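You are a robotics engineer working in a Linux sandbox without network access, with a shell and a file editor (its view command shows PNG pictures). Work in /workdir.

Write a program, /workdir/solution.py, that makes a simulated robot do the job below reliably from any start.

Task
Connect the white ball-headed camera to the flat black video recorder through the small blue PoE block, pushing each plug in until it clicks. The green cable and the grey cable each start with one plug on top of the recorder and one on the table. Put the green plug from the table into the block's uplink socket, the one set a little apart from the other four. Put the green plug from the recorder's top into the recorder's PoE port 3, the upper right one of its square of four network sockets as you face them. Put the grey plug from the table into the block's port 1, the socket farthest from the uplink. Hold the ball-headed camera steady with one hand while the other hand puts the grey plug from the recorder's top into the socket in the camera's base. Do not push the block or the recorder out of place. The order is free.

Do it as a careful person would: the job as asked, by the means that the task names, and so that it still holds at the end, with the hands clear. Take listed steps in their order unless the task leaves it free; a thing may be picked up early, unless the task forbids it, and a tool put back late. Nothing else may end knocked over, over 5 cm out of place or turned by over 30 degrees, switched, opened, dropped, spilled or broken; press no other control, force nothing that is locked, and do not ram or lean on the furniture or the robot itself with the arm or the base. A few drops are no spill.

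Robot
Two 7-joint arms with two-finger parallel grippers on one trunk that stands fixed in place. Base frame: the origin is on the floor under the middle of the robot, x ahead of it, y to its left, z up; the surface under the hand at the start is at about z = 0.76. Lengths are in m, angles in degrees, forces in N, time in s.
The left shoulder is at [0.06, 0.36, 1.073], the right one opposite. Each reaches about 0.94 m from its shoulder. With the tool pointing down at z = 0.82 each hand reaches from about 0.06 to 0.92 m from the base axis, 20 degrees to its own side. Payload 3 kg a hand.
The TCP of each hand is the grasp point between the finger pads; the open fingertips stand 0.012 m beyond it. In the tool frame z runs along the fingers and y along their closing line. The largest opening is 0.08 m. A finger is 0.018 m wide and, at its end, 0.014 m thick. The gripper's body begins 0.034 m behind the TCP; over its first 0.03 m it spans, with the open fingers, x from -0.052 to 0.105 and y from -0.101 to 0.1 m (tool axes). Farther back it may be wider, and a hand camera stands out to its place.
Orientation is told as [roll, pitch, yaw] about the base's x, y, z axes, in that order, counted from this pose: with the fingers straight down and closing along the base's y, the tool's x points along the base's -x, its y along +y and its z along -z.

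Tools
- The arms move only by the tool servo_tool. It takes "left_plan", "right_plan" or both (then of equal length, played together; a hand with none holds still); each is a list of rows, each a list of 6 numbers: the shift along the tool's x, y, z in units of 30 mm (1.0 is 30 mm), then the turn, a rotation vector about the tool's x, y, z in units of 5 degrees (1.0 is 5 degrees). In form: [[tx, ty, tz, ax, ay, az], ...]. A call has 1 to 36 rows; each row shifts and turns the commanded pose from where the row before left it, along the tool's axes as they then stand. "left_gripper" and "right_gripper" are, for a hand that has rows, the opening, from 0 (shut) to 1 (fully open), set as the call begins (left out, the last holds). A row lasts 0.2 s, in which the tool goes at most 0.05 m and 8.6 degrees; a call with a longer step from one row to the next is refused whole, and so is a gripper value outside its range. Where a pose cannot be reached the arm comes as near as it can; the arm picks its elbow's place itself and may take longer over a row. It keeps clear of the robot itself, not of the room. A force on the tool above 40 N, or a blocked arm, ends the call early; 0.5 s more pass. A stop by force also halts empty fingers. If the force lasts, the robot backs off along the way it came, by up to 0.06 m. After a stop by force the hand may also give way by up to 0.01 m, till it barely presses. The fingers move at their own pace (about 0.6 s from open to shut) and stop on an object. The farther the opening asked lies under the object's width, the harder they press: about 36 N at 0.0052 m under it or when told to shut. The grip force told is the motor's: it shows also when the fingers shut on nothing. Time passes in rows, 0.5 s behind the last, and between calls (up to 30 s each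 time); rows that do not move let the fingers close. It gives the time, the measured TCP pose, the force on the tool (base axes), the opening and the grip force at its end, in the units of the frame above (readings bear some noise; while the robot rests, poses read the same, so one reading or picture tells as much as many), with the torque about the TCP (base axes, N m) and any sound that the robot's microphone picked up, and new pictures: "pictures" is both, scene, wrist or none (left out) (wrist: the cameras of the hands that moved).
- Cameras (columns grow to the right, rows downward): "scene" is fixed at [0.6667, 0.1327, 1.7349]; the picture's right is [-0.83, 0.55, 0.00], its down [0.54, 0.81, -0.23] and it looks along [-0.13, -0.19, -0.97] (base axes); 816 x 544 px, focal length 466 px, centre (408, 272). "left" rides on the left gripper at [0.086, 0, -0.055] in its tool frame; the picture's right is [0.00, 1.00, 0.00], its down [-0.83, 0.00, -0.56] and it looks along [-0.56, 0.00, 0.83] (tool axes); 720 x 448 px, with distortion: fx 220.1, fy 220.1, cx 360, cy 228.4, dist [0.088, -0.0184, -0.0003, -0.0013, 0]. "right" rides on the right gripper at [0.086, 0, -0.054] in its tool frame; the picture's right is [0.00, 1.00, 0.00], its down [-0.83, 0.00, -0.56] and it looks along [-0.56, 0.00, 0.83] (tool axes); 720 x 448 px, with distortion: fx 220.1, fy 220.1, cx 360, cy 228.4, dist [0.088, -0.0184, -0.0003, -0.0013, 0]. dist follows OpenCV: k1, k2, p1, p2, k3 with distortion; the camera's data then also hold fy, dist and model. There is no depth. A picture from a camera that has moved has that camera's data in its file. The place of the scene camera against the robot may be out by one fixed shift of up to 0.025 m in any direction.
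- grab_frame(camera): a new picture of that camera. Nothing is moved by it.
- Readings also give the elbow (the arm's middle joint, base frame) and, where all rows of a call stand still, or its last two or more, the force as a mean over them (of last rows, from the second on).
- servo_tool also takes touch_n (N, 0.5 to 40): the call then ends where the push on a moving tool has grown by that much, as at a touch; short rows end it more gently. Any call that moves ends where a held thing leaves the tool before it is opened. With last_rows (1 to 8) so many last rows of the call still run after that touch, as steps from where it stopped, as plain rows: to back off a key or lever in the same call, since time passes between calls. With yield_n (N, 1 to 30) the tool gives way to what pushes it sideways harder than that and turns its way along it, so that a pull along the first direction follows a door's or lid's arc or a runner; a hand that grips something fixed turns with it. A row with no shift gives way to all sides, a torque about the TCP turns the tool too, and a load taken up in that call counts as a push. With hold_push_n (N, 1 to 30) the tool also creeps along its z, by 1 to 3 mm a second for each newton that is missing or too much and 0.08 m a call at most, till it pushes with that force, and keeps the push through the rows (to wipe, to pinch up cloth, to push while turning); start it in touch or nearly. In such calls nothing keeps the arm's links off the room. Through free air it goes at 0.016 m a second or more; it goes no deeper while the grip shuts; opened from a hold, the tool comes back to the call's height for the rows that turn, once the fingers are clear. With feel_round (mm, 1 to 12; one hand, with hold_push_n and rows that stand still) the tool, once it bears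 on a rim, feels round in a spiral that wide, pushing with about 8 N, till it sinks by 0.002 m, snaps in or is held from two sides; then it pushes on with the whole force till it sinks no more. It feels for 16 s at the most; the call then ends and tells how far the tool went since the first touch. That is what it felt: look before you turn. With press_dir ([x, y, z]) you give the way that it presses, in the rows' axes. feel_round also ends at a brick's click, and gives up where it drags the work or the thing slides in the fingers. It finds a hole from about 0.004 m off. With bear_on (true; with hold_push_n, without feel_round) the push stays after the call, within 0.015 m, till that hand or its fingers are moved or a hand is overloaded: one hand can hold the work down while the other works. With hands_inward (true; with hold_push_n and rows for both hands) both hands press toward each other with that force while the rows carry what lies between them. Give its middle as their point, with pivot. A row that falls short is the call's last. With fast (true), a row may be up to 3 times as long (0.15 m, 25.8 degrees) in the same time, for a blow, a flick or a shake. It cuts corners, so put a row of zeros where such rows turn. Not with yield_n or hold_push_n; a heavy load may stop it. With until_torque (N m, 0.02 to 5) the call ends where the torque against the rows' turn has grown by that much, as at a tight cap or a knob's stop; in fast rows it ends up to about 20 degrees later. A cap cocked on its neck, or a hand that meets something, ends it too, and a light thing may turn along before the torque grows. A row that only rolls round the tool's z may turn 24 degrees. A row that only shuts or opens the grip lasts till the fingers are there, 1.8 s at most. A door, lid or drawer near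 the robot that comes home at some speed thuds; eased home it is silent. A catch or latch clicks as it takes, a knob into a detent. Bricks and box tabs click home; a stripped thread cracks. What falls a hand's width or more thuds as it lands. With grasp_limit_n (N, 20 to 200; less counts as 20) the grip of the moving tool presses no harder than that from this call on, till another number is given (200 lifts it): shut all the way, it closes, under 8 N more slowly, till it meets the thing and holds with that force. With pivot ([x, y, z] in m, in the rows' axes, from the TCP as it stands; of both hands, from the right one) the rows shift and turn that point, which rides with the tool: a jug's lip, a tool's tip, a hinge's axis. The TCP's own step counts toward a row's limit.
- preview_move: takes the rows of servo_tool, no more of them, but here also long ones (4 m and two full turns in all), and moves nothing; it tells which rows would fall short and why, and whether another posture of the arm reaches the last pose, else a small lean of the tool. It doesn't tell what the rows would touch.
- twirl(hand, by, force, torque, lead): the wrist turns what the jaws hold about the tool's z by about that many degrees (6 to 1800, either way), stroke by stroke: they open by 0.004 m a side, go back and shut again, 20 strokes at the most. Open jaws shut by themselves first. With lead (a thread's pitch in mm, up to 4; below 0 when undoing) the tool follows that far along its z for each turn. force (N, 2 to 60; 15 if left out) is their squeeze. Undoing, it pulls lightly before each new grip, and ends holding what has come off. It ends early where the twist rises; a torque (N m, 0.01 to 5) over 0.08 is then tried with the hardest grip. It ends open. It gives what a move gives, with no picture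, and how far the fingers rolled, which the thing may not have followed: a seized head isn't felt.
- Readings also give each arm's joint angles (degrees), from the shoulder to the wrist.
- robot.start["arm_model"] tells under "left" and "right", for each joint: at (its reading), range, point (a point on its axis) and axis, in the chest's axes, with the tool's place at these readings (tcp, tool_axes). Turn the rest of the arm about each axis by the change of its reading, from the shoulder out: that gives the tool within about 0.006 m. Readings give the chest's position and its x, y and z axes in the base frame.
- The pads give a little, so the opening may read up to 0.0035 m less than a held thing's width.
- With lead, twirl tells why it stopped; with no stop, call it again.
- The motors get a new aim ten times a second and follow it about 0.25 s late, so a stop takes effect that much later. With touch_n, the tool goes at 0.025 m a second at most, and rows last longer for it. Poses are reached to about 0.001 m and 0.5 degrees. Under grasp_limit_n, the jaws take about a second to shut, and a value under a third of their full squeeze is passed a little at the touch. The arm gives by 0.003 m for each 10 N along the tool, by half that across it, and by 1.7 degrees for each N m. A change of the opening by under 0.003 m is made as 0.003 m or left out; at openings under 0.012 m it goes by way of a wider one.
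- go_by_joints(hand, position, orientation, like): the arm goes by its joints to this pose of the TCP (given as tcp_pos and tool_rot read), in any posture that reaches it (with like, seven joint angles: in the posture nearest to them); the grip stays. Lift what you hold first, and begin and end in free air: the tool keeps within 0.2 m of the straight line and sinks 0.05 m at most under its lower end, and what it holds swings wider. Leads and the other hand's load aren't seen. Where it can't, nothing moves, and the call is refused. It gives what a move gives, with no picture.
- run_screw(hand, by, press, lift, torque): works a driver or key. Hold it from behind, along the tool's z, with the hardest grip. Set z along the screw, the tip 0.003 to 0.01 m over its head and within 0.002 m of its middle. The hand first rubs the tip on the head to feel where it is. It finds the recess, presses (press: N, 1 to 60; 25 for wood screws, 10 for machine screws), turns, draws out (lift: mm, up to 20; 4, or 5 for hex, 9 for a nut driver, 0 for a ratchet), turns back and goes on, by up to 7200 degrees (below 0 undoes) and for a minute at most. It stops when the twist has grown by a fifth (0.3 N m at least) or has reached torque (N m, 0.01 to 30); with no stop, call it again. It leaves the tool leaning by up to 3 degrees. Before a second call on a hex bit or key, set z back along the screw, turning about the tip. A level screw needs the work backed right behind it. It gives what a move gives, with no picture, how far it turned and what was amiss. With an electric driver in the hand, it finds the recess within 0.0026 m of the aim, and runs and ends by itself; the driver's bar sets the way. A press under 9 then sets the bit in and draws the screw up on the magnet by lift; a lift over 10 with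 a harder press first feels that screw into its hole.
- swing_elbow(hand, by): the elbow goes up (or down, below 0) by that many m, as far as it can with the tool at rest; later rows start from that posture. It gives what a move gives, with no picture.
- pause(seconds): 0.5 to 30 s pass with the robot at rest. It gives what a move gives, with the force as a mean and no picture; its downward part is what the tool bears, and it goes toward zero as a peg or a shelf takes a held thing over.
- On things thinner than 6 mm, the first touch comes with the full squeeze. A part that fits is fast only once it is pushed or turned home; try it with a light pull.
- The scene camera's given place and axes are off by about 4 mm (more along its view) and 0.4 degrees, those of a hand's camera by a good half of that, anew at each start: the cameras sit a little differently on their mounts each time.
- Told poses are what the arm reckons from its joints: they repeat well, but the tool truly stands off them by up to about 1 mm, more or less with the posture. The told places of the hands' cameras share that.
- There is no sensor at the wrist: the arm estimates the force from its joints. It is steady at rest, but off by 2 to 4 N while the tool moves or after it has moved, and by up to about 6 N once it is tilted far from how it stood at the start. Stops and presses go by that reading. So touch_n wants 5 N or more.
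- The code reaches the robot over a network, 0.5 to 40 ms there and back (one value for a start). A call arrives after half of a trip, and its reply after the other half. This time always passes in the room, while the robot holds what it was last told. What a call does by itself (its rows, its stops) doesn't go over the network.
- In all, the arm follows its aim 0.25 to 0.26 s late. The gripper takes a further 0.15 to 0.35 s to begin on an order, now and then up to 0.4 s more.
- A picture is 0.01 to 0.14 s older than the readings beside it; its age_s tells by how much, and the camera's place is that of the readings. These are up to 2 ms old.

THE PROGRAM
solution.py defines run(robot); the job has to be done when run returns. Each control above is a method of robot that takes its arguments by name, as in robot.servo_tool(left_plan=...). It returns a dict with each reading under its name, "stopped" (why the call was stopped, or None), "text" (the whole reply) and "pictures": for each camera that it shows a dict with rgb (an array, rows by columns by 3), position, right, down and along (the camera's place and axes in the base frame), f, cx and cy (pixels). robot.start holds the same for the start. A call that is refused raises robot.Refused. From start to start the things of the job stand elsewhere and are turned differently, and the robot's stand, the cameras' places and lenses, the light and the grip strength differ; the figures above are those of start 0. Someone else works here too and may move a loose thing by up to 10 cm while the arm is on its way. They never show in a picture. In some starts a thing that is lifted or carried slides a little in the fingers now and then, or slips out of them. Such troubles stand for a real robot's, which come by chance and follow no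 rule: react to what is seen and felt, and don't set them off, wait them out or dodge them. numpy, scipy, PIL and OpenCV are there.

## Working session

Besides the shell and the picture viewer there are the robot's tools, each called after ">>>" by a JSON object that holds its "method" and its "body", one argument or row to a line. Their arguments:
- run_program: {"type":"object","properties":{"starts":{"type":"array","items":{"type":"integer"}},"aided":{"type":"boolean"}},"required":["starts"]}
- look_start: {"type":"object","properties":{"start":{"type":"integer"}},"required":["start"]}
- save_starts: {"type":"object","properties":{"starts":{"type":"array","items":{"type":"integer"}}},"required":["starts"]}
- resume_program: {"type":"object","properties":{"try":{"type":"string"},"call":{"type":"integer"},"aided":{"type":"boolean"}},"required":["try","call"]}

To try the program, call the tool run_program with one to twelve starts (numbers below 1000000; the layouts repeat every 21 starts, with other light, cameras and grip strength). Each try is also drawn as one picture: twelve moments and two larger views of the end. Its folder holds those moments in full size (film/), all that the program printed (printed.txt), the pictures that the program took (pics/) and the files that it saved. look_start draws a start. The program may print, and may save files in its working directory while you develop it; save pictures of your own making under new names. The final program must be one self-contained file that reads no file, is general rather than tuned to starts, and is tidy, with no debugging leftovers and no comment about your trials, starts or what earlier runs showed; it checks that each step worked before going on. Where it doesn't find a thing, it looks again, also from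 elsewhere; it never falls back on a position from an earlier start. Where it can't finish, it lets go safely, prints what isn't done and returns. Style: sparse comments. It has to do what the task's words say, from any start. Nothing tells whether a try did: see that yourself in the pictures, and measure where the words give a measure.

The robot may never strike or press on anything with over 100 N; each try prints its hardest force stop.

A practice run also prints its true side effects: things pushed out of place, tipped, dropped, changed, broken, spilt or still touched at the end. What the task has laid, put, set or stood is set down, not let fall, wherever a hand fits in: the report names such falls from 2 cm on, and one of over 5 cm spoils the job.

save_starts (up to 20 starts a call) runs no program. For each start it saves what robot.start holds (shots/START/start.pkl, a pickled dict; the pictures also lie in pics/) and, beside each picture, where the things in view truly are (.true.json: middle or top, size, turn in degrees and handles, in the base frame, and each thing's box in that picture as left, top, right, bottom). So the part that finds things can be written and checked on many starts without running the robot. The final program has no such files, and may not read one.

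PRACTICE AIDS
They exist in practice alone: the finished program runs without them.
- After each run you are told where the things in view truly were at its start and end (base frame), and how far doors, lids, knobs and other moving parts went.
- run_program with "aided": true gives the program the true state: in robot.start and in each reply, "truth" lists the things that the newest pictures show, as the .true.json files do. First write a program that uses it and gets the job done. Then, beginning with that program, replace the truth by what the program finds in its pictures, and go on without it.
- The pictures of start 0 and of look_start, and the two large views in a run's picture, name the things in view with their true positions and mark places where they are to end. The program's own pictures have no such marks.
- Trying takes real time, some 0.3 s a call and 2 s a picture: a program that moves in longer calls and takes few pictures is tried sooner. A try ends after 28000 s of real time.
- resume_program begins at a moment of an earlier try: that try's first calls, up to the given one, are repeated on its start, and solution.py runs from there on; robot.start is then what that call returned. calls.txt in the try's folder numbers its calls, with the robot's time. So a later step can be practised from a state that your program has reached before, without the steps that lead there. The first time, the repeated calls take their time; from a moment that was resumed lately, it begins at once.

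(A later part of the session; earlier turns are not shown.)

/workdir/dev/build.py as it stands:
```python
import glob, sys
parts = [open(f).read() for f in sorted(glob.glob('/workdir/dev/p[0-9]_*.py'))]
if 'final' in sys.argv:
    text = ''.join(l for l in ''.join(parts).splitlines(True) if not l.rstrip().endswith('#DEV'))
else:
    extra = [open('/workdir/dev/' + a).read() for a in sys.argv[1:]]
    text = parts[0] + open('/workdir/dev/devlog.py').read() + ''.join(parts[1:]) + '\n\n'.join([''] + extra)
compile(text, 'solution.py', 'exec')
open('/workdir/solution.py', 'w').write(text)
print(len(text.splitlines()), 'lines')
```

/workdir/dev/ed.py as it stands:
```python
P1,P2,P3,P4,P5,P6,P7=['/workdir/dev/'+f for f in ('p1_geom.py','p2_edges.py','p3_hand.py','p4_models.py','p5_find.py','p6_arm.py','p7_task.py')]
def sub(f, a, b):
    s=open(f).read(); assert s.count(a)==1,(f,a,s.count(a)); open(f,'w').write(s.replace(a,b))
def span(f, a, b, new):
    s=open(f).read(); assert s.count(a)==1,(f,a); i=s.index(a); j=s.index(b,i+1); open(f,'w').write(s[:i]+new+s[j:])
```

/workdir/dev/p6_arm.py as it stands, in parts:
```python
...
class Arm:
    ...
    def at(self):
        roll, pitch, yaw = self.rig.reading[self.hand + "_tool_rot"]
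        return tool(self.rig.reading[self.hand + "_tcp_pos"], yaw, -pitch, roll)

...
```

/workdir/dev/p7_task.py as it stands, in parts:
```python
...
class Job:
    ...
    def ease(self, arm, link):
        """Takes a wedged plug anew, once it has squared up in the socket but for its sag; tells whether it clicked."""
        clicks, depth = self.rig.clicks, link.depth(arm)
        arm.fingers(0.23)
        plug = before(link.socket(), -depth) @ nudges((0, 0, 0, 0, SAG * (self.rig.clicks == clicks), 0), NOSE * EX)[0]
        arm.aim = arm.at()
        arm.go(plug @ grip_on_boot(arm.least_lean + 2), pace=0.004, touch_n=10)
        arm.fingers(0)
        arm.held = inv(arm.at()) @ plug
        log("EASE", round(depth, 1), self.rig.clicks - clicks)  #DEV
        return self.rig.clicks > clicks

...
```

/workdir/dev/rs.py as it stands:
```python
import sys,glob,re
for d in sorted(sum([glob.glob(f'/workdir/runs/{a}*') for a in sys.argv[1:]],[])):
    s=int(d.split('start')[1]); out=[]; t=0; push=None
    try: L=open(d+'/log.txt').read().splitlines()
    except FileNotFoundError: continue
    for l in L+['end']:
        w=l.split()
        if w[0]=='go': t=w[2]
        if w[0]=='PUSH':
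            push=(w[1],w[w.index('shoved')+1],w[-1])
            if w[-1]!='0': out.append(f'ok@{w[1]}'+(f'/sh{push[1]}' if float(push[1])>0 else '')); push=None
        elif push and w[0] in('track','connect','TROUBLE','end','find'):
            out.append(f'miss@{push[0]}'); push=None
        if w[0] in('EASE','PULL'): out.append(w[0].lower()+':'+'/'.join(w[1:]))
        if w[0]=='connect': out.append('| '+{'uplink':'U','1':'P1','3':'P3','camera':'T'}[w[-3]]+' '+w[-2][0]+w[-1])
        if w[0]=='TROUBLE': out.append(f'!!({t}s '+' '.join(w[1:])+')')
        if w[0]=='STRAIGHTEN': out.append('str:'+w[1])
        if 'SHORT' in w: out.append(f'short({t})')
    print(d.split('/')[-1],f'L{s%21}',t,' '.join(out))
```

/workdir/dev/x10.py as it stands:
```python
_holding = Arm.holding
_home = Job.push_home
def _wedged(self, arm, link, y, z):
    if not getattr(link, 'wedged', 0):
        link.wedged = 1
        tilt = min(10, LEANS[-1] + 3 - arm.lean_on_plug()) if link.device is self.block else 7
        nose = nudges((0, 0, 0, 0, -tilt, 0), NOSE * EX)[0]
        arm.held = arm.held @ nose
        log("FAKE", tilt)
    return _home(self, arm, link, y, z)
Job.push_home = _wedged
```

>>> {"method": "run_program", "body": {
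  "starts": [113,129,131],
  "aided": true
}}

```text
start 113: the program ran to its end; ended at 267 s after 150 calls; force stops 0; side effects: none; picture: runs/038_start113/film.png
truly, at the start (base frame, m): second green network plug middle [0.72, 0.13, 0.765], turned -90.0 degrees; poe block uplink port middle [0.843, 0.159, 0.774], turned -90.0 degrees; first green network plug middle [0.692, -0.356, 0.813], turned -55.0 degrees; second grey network plug middle [0.69, 0.24, 0.765], turned -90.0 degrees; first poe block port middle [0.843, 0.249, 0.774], turned -90.0 degrees; turret camera middle [0.625, -0.01, 0.776], turned -163.0 degrees; first grey network plug middle [0.67, -0.23, 0.812], turned -90.0 degrees; turret camera network port middle [0.612, 0.033, 0.771], turned -163.0 degrees; recorder poe adapter lead middle [0.541, 0.317, 0.765]; camera adapter lead middle [0.582, 0.327, 0.771]; recorder poe power plug middle [0.5, 0.36, 0.765], turned 180.0 degrees; recorder poe adapter middle [0.58, 0.474, 0.809], turned -90.0 degrees; camera power plug middle [0.67, 0.34, 0.765], turned 180.0 degrees; second grey network plug latch middle [0.704, 0.24, 0.77], turned to -0.0 degrees (shut 0.0, open 8.0); first left outlet switch middle [0.536, 0.49, 0.801], turned to 12.0 degrees (shut -12.0, open 12.0); grey network cable middle [0.556, -0.192, 0.769]
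truly, at the end (base frame, m): second green network plug middle [0.826, 0.16, 0.773], turned -92.0 degrees; first green network plug middle [0.611, -0.304, 0.79], turned -55.0 degrees; third poe port middle [0.625, -0.294, 0.791], turned -55.0 degrees; second grey network plug middle [0.829, 0.249, 0.773], turned -92.0 degrees; turret camera middle [0.626, -0.01, 0.776], turned -161.0 degrees; first grey network plug middle [0.606, 0.049, 0.77], turned -161.0 degrees; turret camera network port middle [0.612, 0.032, 0.771], turned -161.0 degrees; first left outlet switch middle [0.536, 0.49, 0.801], turned to 12.0 degrees (shut -12.0, open 12.0); recorder poe adapter middle [0.58, 0.474, 0.809], turned -90.0 degrees; recorder poe power plug middle [0.5, 0.36, 0.765], turned 180.0 degrees; recorder poe adapter lead middle [0.541, 0.317, 0.765]; camera adapter lead middle [0.582, 0.327, 0.771]; second left outlet switch middle [0.676, 0.49, 0.801], turned to 12.0 degrees (shut -12.0, open 12.0); camera power plug middle [0.67, 0.34, 0.765], turned 180.0 degrees; camera adapter middle [0.72, 0.478, 0.805], turned -90.0 degrees; alarm input terminal block middle [0.743, -0.493, 0.791], turned -55.0 degrees
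truly, parts that move: second grey network plug latch turns from 0 (shut) to 8 (open) degrees: -0 at the start, -0 to -0 on the way, -0 at the end; first left outlet switch turns from -12 (shut) to 12 (open) degrees: 12 at the start, 12 to 12 on the way, 12 at the end; second green network plug latch turns from 0 (shut) to 8 (open) degrees: -0 at the start, -0 to -0 on the way, -0 at the end; turret camera head turns from 0 (shut) to 60 (open) degrees: -0 at the start, -1 to -0 on the way, -1 at the end; first blue network plug latch turns from 0 (shut) to 8 (open) degrees: -0 at the start, -0 to -0 on the way, -0 at the end; first grey network plug latch turns from 0 (shut) to 8 (open) degrees: -0 at the start, -0 to -0 on the way, -0 at the end; first green network plug latch turns from 0 (shut) to 8 (open) degrees: -0 at the start, -0 to 1.3 on the way, -0 at the end; second blue network plug latch turns from 0 (shut) to 8 (open) degrees: -0 at the start, -0 to -0 on the way, -0 at the end

start 129: the program ran to its end; ended at 279 s after 159 calls; force stops 0; side effects: none; picture: runs/038_start129/film.png
truly, at the start (base frame, m): second green network plug middle [0.77, 0.18, 0.765], turned -90.0 degrees; poe block uplink port middle [0.893, 0.209, 0.774], turned -90.0 degrees; first green network plug middle [0.741, -0.306, 0.813], turned -55.0 degrees; third poe port middle [0.675, -0.244, 0.791], turned -55.0 degrees; second grey network plug middle [0.74, 0.29, 0.765], turned -90.0 degrees; first poe block port middle [0.893, 0.299, 0.774], turned -90.0 degrees; turret camera middle [0.68, 0.029, 0.776], turned -80.0 degrees; first grey network plug middle [0.72, -0.18, 0.812], turned -90.0 degrees; turret camera network port middle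 [0.637, 0.021, 0.771], turned -80.0 degrees; recorder poe adapter lead middle [0.591, 0.367, 0.765]; camera adapter lead middle [0.634, 0.372, 0.771]; turret camera head middle [0.687, 0.03, 0.817], turned to -0.0 degrees (shut 0.0, open 60.0); first green network plug latch middle [0.752, -0.298, 0.819], turned to -0.0 degrees (shut 0.0, open 8.0); second grey network plug latch middle [0.754, 0.29, 0.77], turned to -0.0 degrees (shut 0.0, open 8.0); first grey network plug latch middle [0.733, -0.18, 0.816], turned to -0.0 degrees (shut 0.0, open 8.0); recorder poe power plug middle [0.55, 0.41, 0.765], turned 180.0 degrees
truly, at the end (base frame, m): second green network plug middle [0.875, 0.207, 0.773], turned -88.0 degrees; poe block uplink port middle [0.893, 0.208, 0.774], turned -88.0 degrees; first green network plug middle [0.661, -0.254, 0.79], turned -55.0 degrees; third poe port middle [0.675, -0.244, 0.791], turned -55.0 degrees; second grey network plug middle [0.873, 0.297, 0.773], turned -88.0 degrees; first poe block port middle [0.891, 0.298, 0.774], turned -88.0 degrees; turret camera middle [0.681, 0.029, 0.776], turned -81.0 degrees; first grey network plug middle [0.619, 0.019, 0.77], turned -81.0 degrees; turret camera network port middle [0.637, 0.022, 0.771], turned -81.0 degrees; recorder poe power plug middle [0.55, 0.41, 0.765], turned 180.0 degrees; first left outlet switch middle [0.586, 0.54, 0.801], turned to 12.0 degrees (shut -12.0, open 12.0); recorder poe adapter middle [0.63, 0.524, 0.809], turned -90.0 degrees; recorder poe adapter lead middle [0.591, 0.367, 0.765]; camera adapter lead middle [0.634, 0.372, 0.771]; camera power plug middle [0.72, 0.39, 0.765], turned 180.0 degrees; second left outlet switch middle [0.726, 0.54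, 0.801], turned to 12.0 degrees (shut -12.0, open 12.0)
truly, parts that move: turret camera head turns from 0 (shut) to 60 (open) degrees: -0 at the start, -0 to 1.4 on the way, 0.6 at the end; first green network plug latch turns from 0 (shut) to 8 (open) degrees: -0 at the start, -0 to -0 on the way, -0 at the end; second grey network plug latch turns from 0 (shut) to 8 (open) degrees: -0 at the start, -0 to -0 on the way, -0 at the end; first grey network plug latch turns from 0 (shut) to 8 (open) degrees: -0 at the start, -0 to 0.4 on the way, -0 at the end; second green network plug latch turns from 0 (shut) to 8 (open) degrees: -0 at the start, -0 to 0.2 on the way, -0 at the end; first blue network plug latch turns from 0 (shut) to 8 (open) degrees: -0 at the start, -0 to -0 on the way, -0 at the end; second blue network plug latch turns from 0 (shut) to 8 (open) degrees: -0 at the start, -0 to -0 on the way, -0 at the end; first left outlet switch turns from -12 (shut) to 12 (open) degrees: 12 at the start, 12 to 12 on the way, 12 at the end

start 131: the program ran to its end; ended at 270 s after 148 calls; force stops 0; side effects: none; picture: runs/038_start131/film.png
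truly, at the start (base frame, m): second green network plug middle [0.77, 0.23, 0.765], turned -90.0 degrees; poe block uplink port middle [0.893, 0.259, 0.774], turned -90.0 degrees; first green network plug middle [0.741, -0.256, 0.813], turned -55.0 degrees; third poe port middle [0.675, -0.194, 0.791], turned -55.0 degrees; second grey network plug middle [0.741, 0.34, 0.765], turned -90.0 degrees; first poe block port middle [0.893, 0.349, 0.774], turned -90.0 degrees; turret camera middle [0.671, 0.086, 0.776], turned -103.0 degrees; first grey network plug middle [0.72, -0.13, 0.812], turned -90.0 degrees; turret camera network port middle [0.628, 0.096, 0.771], turned -103.0 degrees; recorder poe adapter lead middle [0.591, 0.417, 0.765]; camera adapter lead middle [0.638, 0.427, 0.771]; recorder poe power plug middle [0.55, 0.46, 0.765], turned 180.0 degrees; second grey network plug latch middle [0.754, 0.34, 0.77], turned to -0.0 degrees (shut 0.0, open 8.0); turret camera head middle [0.678, 0.084, 0.817], turned to -0.0 degrees (shut 0.0, open 60.0); camera power plug middle [0.72, 0.44, 0.765], turned 180.0 degrees; second green network plug latch middle [0.784, 0.23, 0.77], turned to -0.0 degrees (shut 0.0, open 8.0)
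truly, at the end (base frame, m): second green network plug middle [0.877, 0.26, 0.773], turned -92.0 degrees; poe block uplink port middle [0.894, 0.26, 0.774], turned -92.0 degrees; first green network plug middle [0.661, -0.204, 0.79], turned -55.0 degrees; third poe port middle [0.675, -0.194, 0.791], turned -55.0 degrees; second grey network plug middle [0.881, 0.35, 0.773], turned -92.0 degrees; first poe block port middle [0.898, 0.35, 0.774], turned -92.0 degrees; turret camera middle [0.671, 0.086, 0.776], turned -102.0 degrees; first grey network plug middle [0.611, 0.099, 0.77], turned -102.0 degrees; recorder poe power plug middle [0.55, 0.46, 0.765], turned 180.0 degrees; recorder poe adapter lead middle [0.591, 0.417, 0.765]; first left outlet switch middle [0.586, 0.59, 0.801], turned to 12.0 degrees (shut -12.0, open 12.0); camera adapter lead middle [0.638, 0.427, 0.771]; recorder poe adapter middle [0.63, 0.574, 0.809], turned -90.0 degrees; camera power plug middle [0.72, 0.44, 0.765], turned 180.0 degrees; camera lead splitter middle [0.405, -0.71, 0.765], turned -90.0 degrees; second left outlet switch middle [0.726, 0.59, 0.801], turned to 12.0 degrees (shut -12.0, open 12.0)
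truly, parts that move: second grey network plug latch turns from 0 (shut) to 8 (open) degrees: -0 at the start, -0 to 0.3 on the way, -0 at the end; turret camera head turns from 0 (shut) to 60 (open) degrees: -0 at the start, -0.3 to -0 on the way, -0.3 at the end; second green network plug latch turns from 0 (shut) to 8 (open) degrees: -0 at the start, -0 to 2.2 on the way, -0 at the end; first blue network plug latch turns from 0 (shut) to 8 (open) degrees: -0 at the start, -0 to -0 on the way, -0 at the end; first green network plug latch turns from 0 (shut) to 8 (open) degrees: -0 at the start, -0 to 0.8 on the way, -0 at the end; first grey network plug latch turns from 0 (shut) to 8 (open) degrees: -0 at the start, -0 to 0.9 on the way, -0 at the end; second blue network plug latch turns from 0 (shut) to 8 (open) degrees: -0 at the start, -0 to -0 on the way, -0 at the end; first left outlet switch turns from -12 (shut) to 12 (open) degrees: 12 at the start, 12 to 12 on the way, 12 at the end
```

```bash
cd /workdir; python3 dev/rs.py 038 | cut -c1-500; grep -h "FAKE\|EASE" -B2 runs/038_start113/log.txt | cut -c1-170 | head -40
```

```text
038_start113 L8 267.3 | U l14 ease:11.0/0 ok@14/sh0.6 | P1 l14 ease:13.7/1 miss@16 | P3 r14 ease:15.4/1 miss@16 | T l21 miss@4 ok@14
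038_start129 L3 279.3 | U l14 ease:15.6/1 miss@16 | P1 l14 ease:13.1/0 ease:9.7/0 ok@14 | P3 r14 ease:13.7/1 miss@16 | T r20 miss@14 ok@14
038_start131 L5 270.2 | U l14 ease:12.6/1 miss@16 | P1 l14 ease:14.7/1 miss@16 | P3 r14 ease:14.6/1 miss@16 | T r20 ease:14.3/1 miss@16
centre [0.19 0.04] 0.83
grip 4 -9.1 4.9 -2.9 9.8
FAKE 10
--
go left 45.3 [821.77 156.5 780.01 2.94 10.01 -0.03] err [ 1.13 0.9 -1.71] 0.3 F [-0.1 1.7 1.2] 0.0185 0.0    
go left 47.0 [821.75 156.52 780.04 2.96 10. -0.06] err [ 1.05 0.88 -1.74] 0.3 F [0. 1.6 0.1] 0.0127 29.8    
EASE 11.0 0
--
centre [-0.57 0.22] 1.0
grip 4 -9.8 4.4 -2.7 10.1
FAKE 10
--
go left 107.3 [823.04 249.5 781.98 -1.2 6.01 0.09] err [ 1.66 0.1 -2.38] 0.4 F [-0.2 1.8 0.2] 0.0185 0.1    
go left 109.0 [823.08 249.47 781.96 -1.24 6. 0.12] err [ 1.42 0.13 -2.46] 0.3 F [-0.6 1.9 0.4] 0.0126 30.1    
EASE 13.7 1
--
centre [ 0.19 -0.04] 1.0
grip 4 -5.1 4.3 -2.4 28.1
FAKE 7
--
go right 164.7 [ 606.65 -307. 799.82 35.88 5.95 0.02] err [-0.35 -0.8 0.38] 0.2 F [ 0.4 1.2 -0.4] 0.0185 0.0    
go right 166.2 [ 606.65 -307.01 799.86 35.91 5.9 -0.01] err [-0.75 -0.49 0.34] 0.4 F [-0.3 2.5 -0.2] 0.0126 30.2    
EASE 15.4 1
--
centre [0. 0.07] 0.75
grip 15 -6.3 4.6 -4.0 5.8
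FAKE 7
```

```bash
cd /workdir; sed -n 223,234p runs/036_start127/log.txt | cut -c1-230; echo; grep -h "EASE" -B6 -A4 runs/038_start129/log.txt | grep -v "^PIC" | cut -c1-150 | head -70
```

```text
PUSH 14 nose [ 9.68 -1.04 -0.62] reached 9.7 lag 4.3 shoved 0.0 F [-16.11 0.5 4.9 ] 0
go right 217.4 [ 604.69 -309.55 800.36 34.93 15.76 0.05] err [-3.49 -3.65 1.64] 0.3 F [-1.7 -1.2 0.9] 0.0184 0.1    
go right 219.1 [ 604.69 -309.55 800.36 34.93 15.76 0.05] err [-3.49 -3.65 1.64] 0.3 F [-1.7 -1.2 0.9] 0.0 22.8    
TROUBLE the plug slipped out of the fingers
go left 220.3 [ 450. 420. 1000. 0. -0. 0.] err [0.5 0.1 0.4] 0.2 F [-0.5 -1.4 -1.6] 0.0799 0.1    
go right 222.2 [ 604.69 -309.55 800.36 34.93 15.76 0.05] err [-3.49 -3.65 1.64] 0.3 F [-1.7 -1.2 0.9] 0.0721 0.0    
go right 224.6 [ 633.47 -289.64 875.22 34.93 15.76 0.05] err [-0.17 0.04 0.28] 0.3 F [-1.4 -2. 1.2] 0.0721 0.0    
go right 227.7 [ 450. -420. 1000. 0. -0. 0.] err [0. 0.1 0.1] 0.1 F [-0.5 -0.8 0.9] 0.0721 0.2    
go left 231.1 [ 620. 210. 1000. 0. -8. 0.] err [ 0.4 -0.2 0.2] 0.1 F [-1.4 0.6 0.1] 0.0799 0.0    
go right 234.6 [ 620. -210. 1000. 0. -8. 0.] err [ 0.2 0. -0.5] 0.2 F [-1.2 -0.8 0.7] 0.0799 0.1    
PIC 41 left 
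PIC 42 right 

go left 42.0 [871.6 209.63 777.5 -0.21 22.86 -0.1 ] err [-1.6 -0.83 1.6 ] 0.3 F [-7.2 0. 4.8] 0.0123 37.6    
PUSH 16 nose [15.74 -0.7 -0.39] reached 15.6 lag 1.6 shoved 0.1 F [-7.2 -0.03 4.79] 0
go left 44.2 [871.61 209.64 777.55 -0.17 22.82 -0.08] err [-1.71 -0.84 1.65] 0.3 F [-1. -0.6 0.2] 0.0185 0.0  snap  
go left 45.3 [871.09 208.15 783.68 -0.05 9.95 0.01] err [ 1.51 0.85 -2.48] 0.3 F [ 0.4 -0.6 -1.2] 0.0185 0.0    
go left 47.0 [871.03 208.1 783.71 -0.01 9.9 0. ] err [ 1.37 0.6 -1.41] 0.4 F [ 0. -1. -1.] 0.0126 38.1    
EASE 15.6 1
go left 48.5 [871.03 208.1 783.71 -0.01 9.9 0. ] err [ 1.37 0.6 -1.41] 0.3 F [ 0.4 -0.2 -1.2] 0.0234 0.2    
go left 50.1 [871.03 208.1 833.71 -0.01 9.9 0. ] err [ 1.97 0.5 -1.61] 0.4 F [-0.6 0.1 -1.6] 0.0234 0.0    
go left 55.2 [ 450. 420. 1000. 0. -0. 0.] err [ 1.4 2.2 -3.8] 0.2 F [ 1. -2.6 0.2] 0.0234 0.0    
go right 56.3 [ 450. -420. 1000. 0. -0. 0.] err [ 0.1 0.4 -0.2] 0.3 F [ 0.1 0. -1.1] 0.0801 0.1    
--
go left 99.9 [872.77 298.65 777.8 1.17 24.4 0.22] err [-0.27 -0.15 0.9 ] 0.2 F [-4.2 0.9 4. ] 0.0126 38.3    
PUSH 15 nose [18.5 -0.19 -1. ] reached 13.1 lag 0.3 shoved 5.4 F [-4.17 1.02 4. ] 0
go left 101.5 [872.8 298.62 777.77 1.13 24.43 0.25] err [ 0.3 0.08 -0.17] 0.2 F [-0.4 -0.6 1.8] 0.0185 0.1    
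go left 102.8 [873.65 300.62 781.39 -1.27 11.01 0.17] err [-0.25 0.28 -0.29] 0.4 F [-1. -1.3 1.1] 0.0185 0.0    
go left 104.3 [873.62 300.6 781.33 -1.3 11. 0.16] err [-0.62 -0.6 -0.63] 0.4 F [-1.1 -0.7 1.2] 0.0126 38.2    
EASE 13.1 0
go left 105.5 [874.45 299.96 782.05 -1.58 6.9 0.48] err [0.25 0.24 0.25] 0.3 F [-1.3 -0.5 0. ] 0.0126 37.6    
PUSH 14 nose [14.23 0.35 -1.7 ] reached 9.7 lag -0.2 shoved 4.5 F [-1.29 -0.53 0. ] 0
go left 107.2 [874.5 299.98 782.01 -1.58 6.89 0.51] err [0.2 0.22 0.19] 0.3 F [-1.1 -1. 0. ] 0.0185 0.1    
go left 108.0 [874.78 301.1 781.52 -3.08 11. 0.17] err [-0.28 -1.3 0.38] 0.4 F [-1.3 -0.7 0.4] 0.0185 0.1    
go left 109.5 [874.81 301.11 781.52 -3.05 10.99 0.14] err [-0.21 -0.31 0.18] 0.4 F [-1.7 -1.2 0.9] 0.0126 38.4    
EASE 9.7 0
go left 111.0 [879.5 300.54 783.02 -3.29 7.3 0.18] err [-0.4 0.06 0.38] 0.3 F [-1.1 -0.3 1.2] 0.0126 38.3  snap  
PUSH 14 nose [13.63 0.12 -1.42] reached 14.1 lag 0.4 shoved 0 F [-1.08 -0.35 1.2 ] 1
go left 112.8 [868.58 298.23 784.03 1.2 7.31 0.18] err [-0.68 -0.43 -0.33] 0.1 F [1.5 0.9 0.3] 0.0126 37.8    
--
PUSH 15 nose [13.54 -0.01 -0.09] reached 13.5 lag 1.5 shoved 0.0 F [-3.47 1.33 3.3 ] 0
go right 166.2 [ 657.7 -256.91 797.43 35.03 12.21 0.02] err [-1.9 -1.29 1.17] 0.3 F [-4.9 -2.5 3.7] 0.0123 38.4    
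PUSH 16 nose [13.67 -0.06 -0.14] reached 13.7 lag 2.3 shoved 0.0 F [-5.45 0.76 3.7 ] 0
go right 168.2 [ 657.71 -256.94 797.41 35.05 12.23 -0.02] err [-2.21 -1.36 1.29] 0.4 F [-0.4 0.9 -0.5] 0.0182 0.0  snap  
go right 169.1 [ 656.47 -257.84 799.32 34.97 5.95 0.02] err [ 2.33 1.74 -1.92] 0.5 F [ 0.1 -0.6 -0.8] 0.0182 0.2    
go right 170.8 [ 656.44 -257.89 799.29 35. 6. -0.01] err [ 2.16 1.79 -0.99] 0.5 F [-0.1 0.3 0.2] 0.0126 38.0    
EASE 13.7 1
go left 171.9 [ 450. 420. 1000. 0. -0. 0.] err [-0.1 0.6 -0.3] 0.4 F [-0.9 -1.5 0.7] 0.0801 0.1    
go right 173.7 [ 656.44 -257.89 799.29 35. 6. -0.01] err [ 2.06 1.59 -1.19] 0.5 F [ 0.1 -0.4 0.3] 0.0245 0.1    
go right 175.2 [ 656.44 -257.89 849.29 35. 6. -0.01] err [ 2.26 1.09 -1.89] 0.5 F [ 0.9 -1.7 -1.2] 0.0245 0.1    
go right 178.7 [ 450. -420. 1000. 0. -0. 0.] err [ 1.8 -0.4 -2.9] 0.4 F [1. 0.2 0.3] 0.0245 0.0    
```

```bash
cd /workdir; python3 - <<'E'
exec(open('/workdir/dev/ed.py').read())
sub(P7, '''        arm.aim = arm.at()
''', '')
E
cp dev/p*.py dev/bak/; python3 dev/build.py x10.py
```

```text
1292 lines
```

>>> {"method": "run_program", "body": {
  "starts": [138,127],
  "aided": true
}}

```text
start 138: the program ran to its end; ended at 350 s after 202 calls; force stops 0; side effects: none; picture: runs/039_start138/film.png
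truly, at the start (base frame, m): second green network plug middle [0.82, 0.18, 0.765], turned -90.0 degrees; poe block uplink port middle [0.943, 0.209, 0.774], turned -90.0 degrees; first green network plug middle [0.792, -0.306, 0.813], turned -55.0 degrees; third poe port middle [0.725, -0.244, 0.791], turned -55.0 degrees; second grey network plug middle [0.79, 0.29, 0.765], turned -90.0 degrees; first poe block port middle [0.943, 0.299, 0.774], turned -90.0 degrees; turret camera middle [0.71, 0.02, 0.776], turned -90.0 degrees; first grey network plug middle [0.77, -0.18, 0.812], turned -90.0 degrees; turret camera network port middle [0.666, 0.02, 0.771], turned -90.0 degrees; first grey network plug latch middle [0.783, -0.18, 0.816], turned to -0.0 degrees (shut 0.0, open 8.0); first green network plug latch middle [0.802, -0.298, 0.818], turned to -0.0 degrees (shut 0.0, open 8.0); turret camera head middle [0.717, 0.02, 0.817], turned to -0.0 degrees (shut 0.0, open 60.0); recorder poe adapter lead middle [0.641, 0.367, 0.765]; camera adapter lead middle [0.69, 0.373, 0.771]; recorder poe power plug middle [0.6, 0.41, 0.765], turned 180.0 degrees; recorder poe adapter middle [0.68, 0.524, 0.809], turned -90.0 degrees
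truly, at the end (base frame, m): second green network plug middle [0.926, 0.208, 0.773], turned -89.0 degrees; poe block uplink port middle [0.943, 0.208, 0.774], turned -89.0 degrees; first green network plug middle [0.711, -0.254, 0.79], turned -55.0 degrees; third poe port middle [0.725, -0.244, 0.791], turned -55.0 degrees; second grey network plug middle [0.925, 0.298, 0.773], turned -89.0 degrees; turret camera middle [0.709, 0.02, 0.776], turned -89.0 degrees; first grey network plug middle [0.647, 0.019, 0.77], turned -89.0 degrees; turret camera network port middle [0.665, 0.019, 0.771], turned -89.0 degrees; recorder poe power plug middle [0.6, 0.41, 0.765], turned 180.0 degrees; first left outlet switch middle [0.636, 0.54, 0.801], turned to 12.0 degrees (shut -12.0, open 12.0); recorder poe adapter lead middle [0.641, 0.367, 0.765]; recorder poe adapter middle [0.68, 0.524, 0.809], turned -90.0 degrees; camera adapter lead middle [0.69, 0.373, 0.771]; camera power plug middle [0.77, 0.39, 0.765], turned 180.0 degrees; second left outlet switch middle [0.776, 0.54, 0.801], turned to 12.0 degrees (shut -12.0, open 12.0); camera lead splitter middle [0.455, -0.76, 0.765], turned -90.0 degrees
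truly, parts that move: first grey network plug latch turns from 0 (shut) to 8 (open) degrees: -0 at the start, -0 to 6.8 on the way, -0 at the end; first green network plug latch turns from 0 (shut) to 8 (open) degrees: -0 at the start, -0 to 1.1 on the way, -0 at the end; turret camera head turns from 0 (shut) to 60 (open) degrees: -0 at the start, -1 to -0 on the way, -1 at the end; second grey network plug latch turns from 0 (shut) to 8 (open) degrees: -0 at the start, -0 to 0.4 on the way, -0 at the end; second green network plug latch turns from 0 (shut) to 8 (open) degrees: -0 at the start, -0 to 0.3 on the way, -0 at the end; first blue network plug latch turns from 0 (shut) to 8 (open) degrees: -0 at the start, -0 to -0 on the way, -0 at the end; second blue network plug latch turns from 0 (shut) to 8 (open) degrees: -0 at the start, -0 to -0 on the way, -0 at the end; first left outlet switch turns from -12 (shut) to 12 (open) degrees: 12 at the start, 12 to 12 on the way, 12 at the end

start 127: the program ran to its end; ended at 646 s after 270 calls; force stops 0; side effects: none; picture: runs/039_start127/film.png
truly, at the start (base frame, m): second green network plug middle [0.72, 0.13, 0.765], turned -90.0 degrees; poe block uplink port middle [0.843, 0.159, 0.774], turned -90.0 degrees; first green network plug middle [0.692, -0.356, 0.813], turned -55.0 degrees; third poe port middle [0.625, -0.294, 0.791], turned -55.0 degrees; second grey network plug middle [0.69, 0.24, 0.765], turned -90.0 degrees; first poe block port middle [0.843, 0.249, 0.774], turned -90.0 degrees; turret camera middle [0.604, -0.022, 0.776], turned 85.0 degrees; first grey network plug middle [0.67, -0.23, 0.812], turned -90.0 degrees; first grey network plug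 latch middle [0.683, -0.23, 0.817], turned to -0.0 degrees (shut 0.0, open 8.0); grey network cable middle [0.593, -0.192, 0.78]; first green network plug latch middle [0.702, -0.348, 0.819], turned to -0.0 degrees (shut 0.0, open 8.0); turret camera head middle [0.597, -0.021, 0.817], turned to -0.0 degrees (shut 0.0, open 60.0); camera adapter lead middle [0.588, 0.32, 0.771]; recorder poe adapter lead middle [0.541, 0.318, 0.765]; green network cable middle [0.762, -0.18, 0.789]; second grey network plug latch middle [0.704, 0.24, 0.77], turned to -0.0 degrees (shut 0.0, open 8.0)
truly, at the end (base frame, m): second green network plug middle [0.829, 0.158, 0.773], turned -90.0 degrees; poe block uplink port middle [0.846, 0.158, 0.774], turned -90.0 degrees; first green network plug middle [0.611, -0.304, 0.79], turned -55.0 degrees; third poe port middle [0.625, -0.294, 0.791], turned -55.0 degrees; second grey network plug middle [0.828, 0.248, 0.773], turned -90.0 degrees; first poe block port middle [0.846, 0.248, 0.774], turned -90.0 degrees; turret camera middle [0.644, -0.053, 0.78], turned 61.0 degrees; first grey network plug middle [0.74, -0.125, 0.782], turned -29.0 degrees; recorder poe adapter middle [0.58, 0.474, 0.809], turned -90.0 degrees; recorder poe power plug middle [0.5, 0.36, 0.765], turned 180.0 degrees; recorder poe adapter lead middle [0.541, 0.318, 0.765]; camera adapter lead middle [0.588, 0.32, 0.771]; second left outlet switch middle [0.676, 0.49, 0.801], turned to 12.0 degrees (shut -12.0, open 12.0); camera power plug middle [0.67, 0.34, 0.765], turned 180.0 degrees; camera adapter middle [0.72, 0.478, 0.805], turned -90.0 degrees; alarm input terminal block middle [0.743, -0.493, 0.791], turned -55.0 degrees
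truly, parts that move: first grey network plug latch turns from 0 (shut) to 8 (open) degrees: -0 at the start, -0 to -0 on the way, -0 at the end; first green network plug latch turns from 0 (shut) to 8 (open) degrees: -0 at the start, -0 to 0.9 on the way, -0 at the end; turret camera head turns from 0 (shut) to 60 (open) degrees: -0 at the start, -0 to 1.1 on the way, 1.1 at the end; second grey network plug latch turns from 0 (shut) to 8 (open) degrees: -0 at the start, -0 to 0.2 on the way, -0 at the end; second green network plug latch turns from 0 (shut) to 8 (open) degrees: -0 at the start, -0 to -0 on the way, -0 at the end; first blue network plug latch turns from 0 (shut) to 8 (open) degrees: -0 at the start, -0 to -0 on the way, -0 at the end; second blue network plug latch turns from 0 (shut) to 8 (open) degrees: -0 at the start, -0 to -0 on the way, -0 at the end; second left outlet switch turns from -12 (shut) to 12 (open) degrees: 12 at the start, 12 to 12 on the way, 12 at the end
Trouble with the grey plug from the recorder in the camera: the right hand was stopped on its way.
Trouble with the grey plug from the recorder in the camera: the plug is not where it seemed to be.
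Trouble with the grey plug from the recorder in the camera: the plug is not where it seemed to be.
Trouble with the grey plug from the recorder in the camera: the plug or its socket was not found.
Trouble with the grey plug from the recorder in the camera: the plug or its socket was not found.
Trouble with the grey plug from the recorder in the camera: the plug or its socket was not found.
Trouble with the grey plug from the recorder in the camera: the plug or its socket was not found.
Trouble with the grey plug from the recorder in the camera: the plug or its socket was not found.
NOT done: the grey plug from the recorder in the camera
```

```bash
cd /workdir; python3 dev/rs.py 039 | cut -c1-500; n=$(grep -n "connect the grey plug from the recorder" runs/039_start127/log.txt | head -1 | cut -d: -f1); sed -n "$((n+20)),$((n+75))p" runs/039_start127/log.txt | cut -c1-260
```

```text
039_start127 L1 646.2 | U l14 ease:14.2/1 miss@16 | P1 l14 ease:14.0/1 miss@16 | P3 r14 ease:14.3/1 miss@16 | T r20 short(234.8) miss@8 !!(234.8s the right hand was stopped on its way) short(255.2) | T r16 !!(303.5s the plug is not where it seemed to be) | T r16 !!(354.9s the plug is not where it seemed to be) !!(410.8s the plug or its socket was not found) !!(463.6s the plug or its socket was not found) !!(517.5s the plug or its socket was not found) !!(573.3s the plug or its socket was not fou
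039_start138 L12 350.1 | U l29 str:4.8 ease:14.9/1 miss@16 | P1 l25 ease:13.6/1 miss@15 | P3 r14 ease:14.8/1 miss@16 | T r20 str:2.7 ease:14.0/0 ease:15.4/0 ease:16.3/0 pull:6.5 miss@16 ease:15.6/0 ease:15.1/0 ok@15
go left 222.7 [588.11 -19.23 818.37 -5.45 20.02 -15. ] err [-0.51 0.23 -0.27] 0.1 F [-1.1 -3. 1.9] 0.0704 33.2    
go right 224.3 [710.56 -7.67 819.7 174.67 18.39 0.1 ] err [-0.26 0.17 -0.2 ] 0.2 F [ 0.6 -1.3 0.7] 0.0126 32.6    
PIC 37 right [('first grey plug', [702, -6, 810], 174, 90), ('camera port', [648, -27, 771], 175, 90)]
held [ 0. -0.19 -0.08 -0.08 0.12 0. ] nose [ 0. -0.22 -0.03] 0.76 1.0
go right 226.7 [705.74 -57.61 819.79 174.74 18.27 0.1 ] err [0.06 0.11 0.21] 0.3 F [1. 0.1 1.4] 0.0126 32.5    
PIC 38 right [('first grey plug', [698, -56, 810], 174, 89), ('camera port', [648, -27, 771], 175, 90)]
held [-0. -0.07 -0.04 -0.03 0.01 0. ] nose [-0. -0.08 -0.04] 0.74 0.93
track camera [656.75 -28.38 769.59 174.7 -0.14 -0.01] 0.8 2 0.19
grip 15 -3.3 4.9 -3.5 4.9
go right 229.2 [698.41 -32.47 780.17 174.96 18.12 0.1 ] err [-0.31 -0.03 0.23] 0.2 F [-0.8 -0.9 1.6] 0.0126 32.6    
PIC 39 right [('first grey plug', [690, -31, 770], 174, 89), ('camera port', [648, -26, 771], 175, 90)]
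held [-0. 0.02 0.05 -0.01 0.19 0. ] nose [-0. 0.02 0.12] 0.78 1.0
track camera [658.74 -28.24 770.82 174.71 -0.11 -0.03] 0.72 3 0.17
centre [-0.01 0.04] 1.0
grip 15 -3.1 4.9 -3.5 6.2
FAKE 7
go right 230.7 [692.49 -31.55 778.37 175.01 24.97 0.03] err [ 0.21 0.45 -0.07] 0.1 F [ 1.3 -1.7 1.6] 0.0126 32.6    
go right 232.5 [685.52 -30.9 776.66 175.01 24.97 0.03] err [ 0.48 -0.5 0.54] 0.4 F [ 4.5 -1.6 3. ] 0.0126 33.1    
PUSH 4 nose [ 3.46 0.29 -0.69] reached 3.5 lag 0.5 shoved 0.0 F [-4.63 1.18 2.99] 0
go right 234.0 [681.54 -30.54 776.65 175.01 24.97 0.03] err [ 2.46 -0.96 1.35] 0.4 F [ 3.2 -2.1 3.9] 0.0126 33.1    
PUSH 8 nose [ 5.41 0.82 -0.05] reached 5.4 lag 2.6 shoved 0.0 F [-3.39 1.79 3.89] 0
go right 234.8 [701.45 -32.38 776.69 175.01 24.97 0.03] err [-19.95 2.28 2.01] 0.3 F [ 5.1 0.1 18.5] 0.0126 33.3 stopped in row 1 (right hand): the force on the tool changed by as much as was asked; the commanded pose now lies on the row's line, as far along a
TROUBLE the right hand was stopped on its way
go left 236.6 [588.11 -19.23 818.37 -5.45 20.02 -15. ] err [-0.51 0.43 0.13] 0.3 F [ 1.2 1.1 -0.4] 0.0799 0.0    
go left 238.1 [569.82 -1.89 872.82 -5.45 20.02 -15. ] err [-1.02 0.29 -0.02] 0.3 F [ 0.5 -1.2 0.2] 0.0799 0.1    
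go left 240.5 [539.95 220.88 929.94 -5.45 20.02 -15. ] err [-1.35 0.92 -0.34] 0.3 F [ 0.1 -0.5 1.4] 0.0799 0.1    
go left 243.0 [ 450. 420. 1000. 0. -0. 0.] err [-1.8 0.8 -1.2] 0.5 F [ 1.3 -0.3 -0.6] 0.0799 0.1    
go right 253.3 [ 660.14 -228.24 847.04 -1.06 20. 0. ] err [-0.94 -0.06 -0.84] 0.5 F [-1.9 -0.7 -1.4] 0.0126 33.4    
go right 255.2 [ 660.14 -228.24 824.04 -1.06 20. 0. ] err [-0.64 0.64 9.76] 0.6 F [-2.4 -0.9 -0.2] 0.0126 33.3 stopped in row 7 (right hand): the force on the tool changed by as much as was asked; the commanded pose now lies on the row's line, as far along as 
go right 257.4 [ 659.5 -227.6 833.8 -0.8 20. -0.6] err [ 0.2 -0.6 -0.1] 0.4 F [-2.2 -1.8 -0.9] 0.0724 0.1    
go right 259.6 [ 694.49 -228.25 858.8 -0.8 20. -0.6 ] err [ 0.11 -1.75 -1. ] 0.4 F [-1.4 -1.8 -1.4] 0.0724 0.0    
go right 261.2 [ 694.46 -228.27 858.77 -0.8 20. -0.6 ] err [ 0.14 -1.63 -0.07] 0.4 F [-1.6 -1.1 -1.5] 0.0799 0.1    
go right 262.7 [ 694.46 -228.27 908.77 -0.8 20. -0.6 ] err [ 0.14 -1.63 -0.17] 0.4 F [-1.3 -0.5 0. ] 0.0799 0.2    
go right 266.3 [ 450. -420. 1000. 0. -0. 0.] err [-1.1 -1.6 -1.6] 0.4 F [-1.5 -1.8 -0.1] 0.0799 0.1    
go left 269.6 [ 620. 210. 1000. 0. -8. 0.] err [-0.5 1.6 -0.9] 0.7 F [-1.6 -1.5 0.3] 0.0799 0.1    
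go right 273.0 [ 620. -210. 1000. 0. -8. 0.] err [-0.3 -2. -0.3] 0.6 F [-1.6 -1.6 1. ] 0.0799 0.1    
PIC 40 left 
PIC 41 right 
find PoE block [877.96 200.58 759.5 0.36 0. 0. ] 0.89
find recorder [ 807.68 -323.82 759.91 34.85 0. -0. ] 0.62
find camera [634.41 -48.92 762.49 150.03 -0. 0. ] 0.66
plug green [827.81 156.61 764.97 4.78 -0. -0. ] 0.79
plug grey [826.09 248.93 764.97 4.53 -0. 0. ] 0.82
plug grey [ 744.01 -123.55 765. -157.24 -0. -0. ] 0.77
go left 281.3 [700. 150. 980. 0. -8. 0.] err [ 0.2 -0.4 0.9] 0.4 F [-0.8 -0.8 0. ] 0.0799 0.1    
go right 283.4 [ 700. -150. 980. 0. -8. 0.] err [0.6 0. 0.4] 0.5 F [ 0. -0.4 -0.5] 0.0799 0.1    
PIC 42 left 
PIC 43 right 
find PoE block [878.49 201.07 758.93 0.45 0. 0. ] 0.89
find recorder [ 808.16 -323.61 759.83 34.84 -0. -0. ] 0.62
find camera [634.64 -48.63 762.13 151.33 -0. -0. ] 0.69
plug grey [ 746.42 -125.54 765.09 -168.22 -0. -0. ] 0.86
plug grey [824.47 249.46 764.95 -1.76 -0. 0. ] 0.81
connect the grey plug from the recorder in the camera right 16
go left 292.8 [ 450. 420. 1000. 0. -0. 0.] err [-0.9 0.2 -0.6] 0.3 F [ 0. -0.3 -0.7] 0.0799 0.0    
go right 303.5 [ 697.47 -135.75 833.83 191.78 -0. -0. ] err [0.63 0.45 0.27] 0.4 F [-1. -0.3 0.8] 0.0479 0.2    
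```

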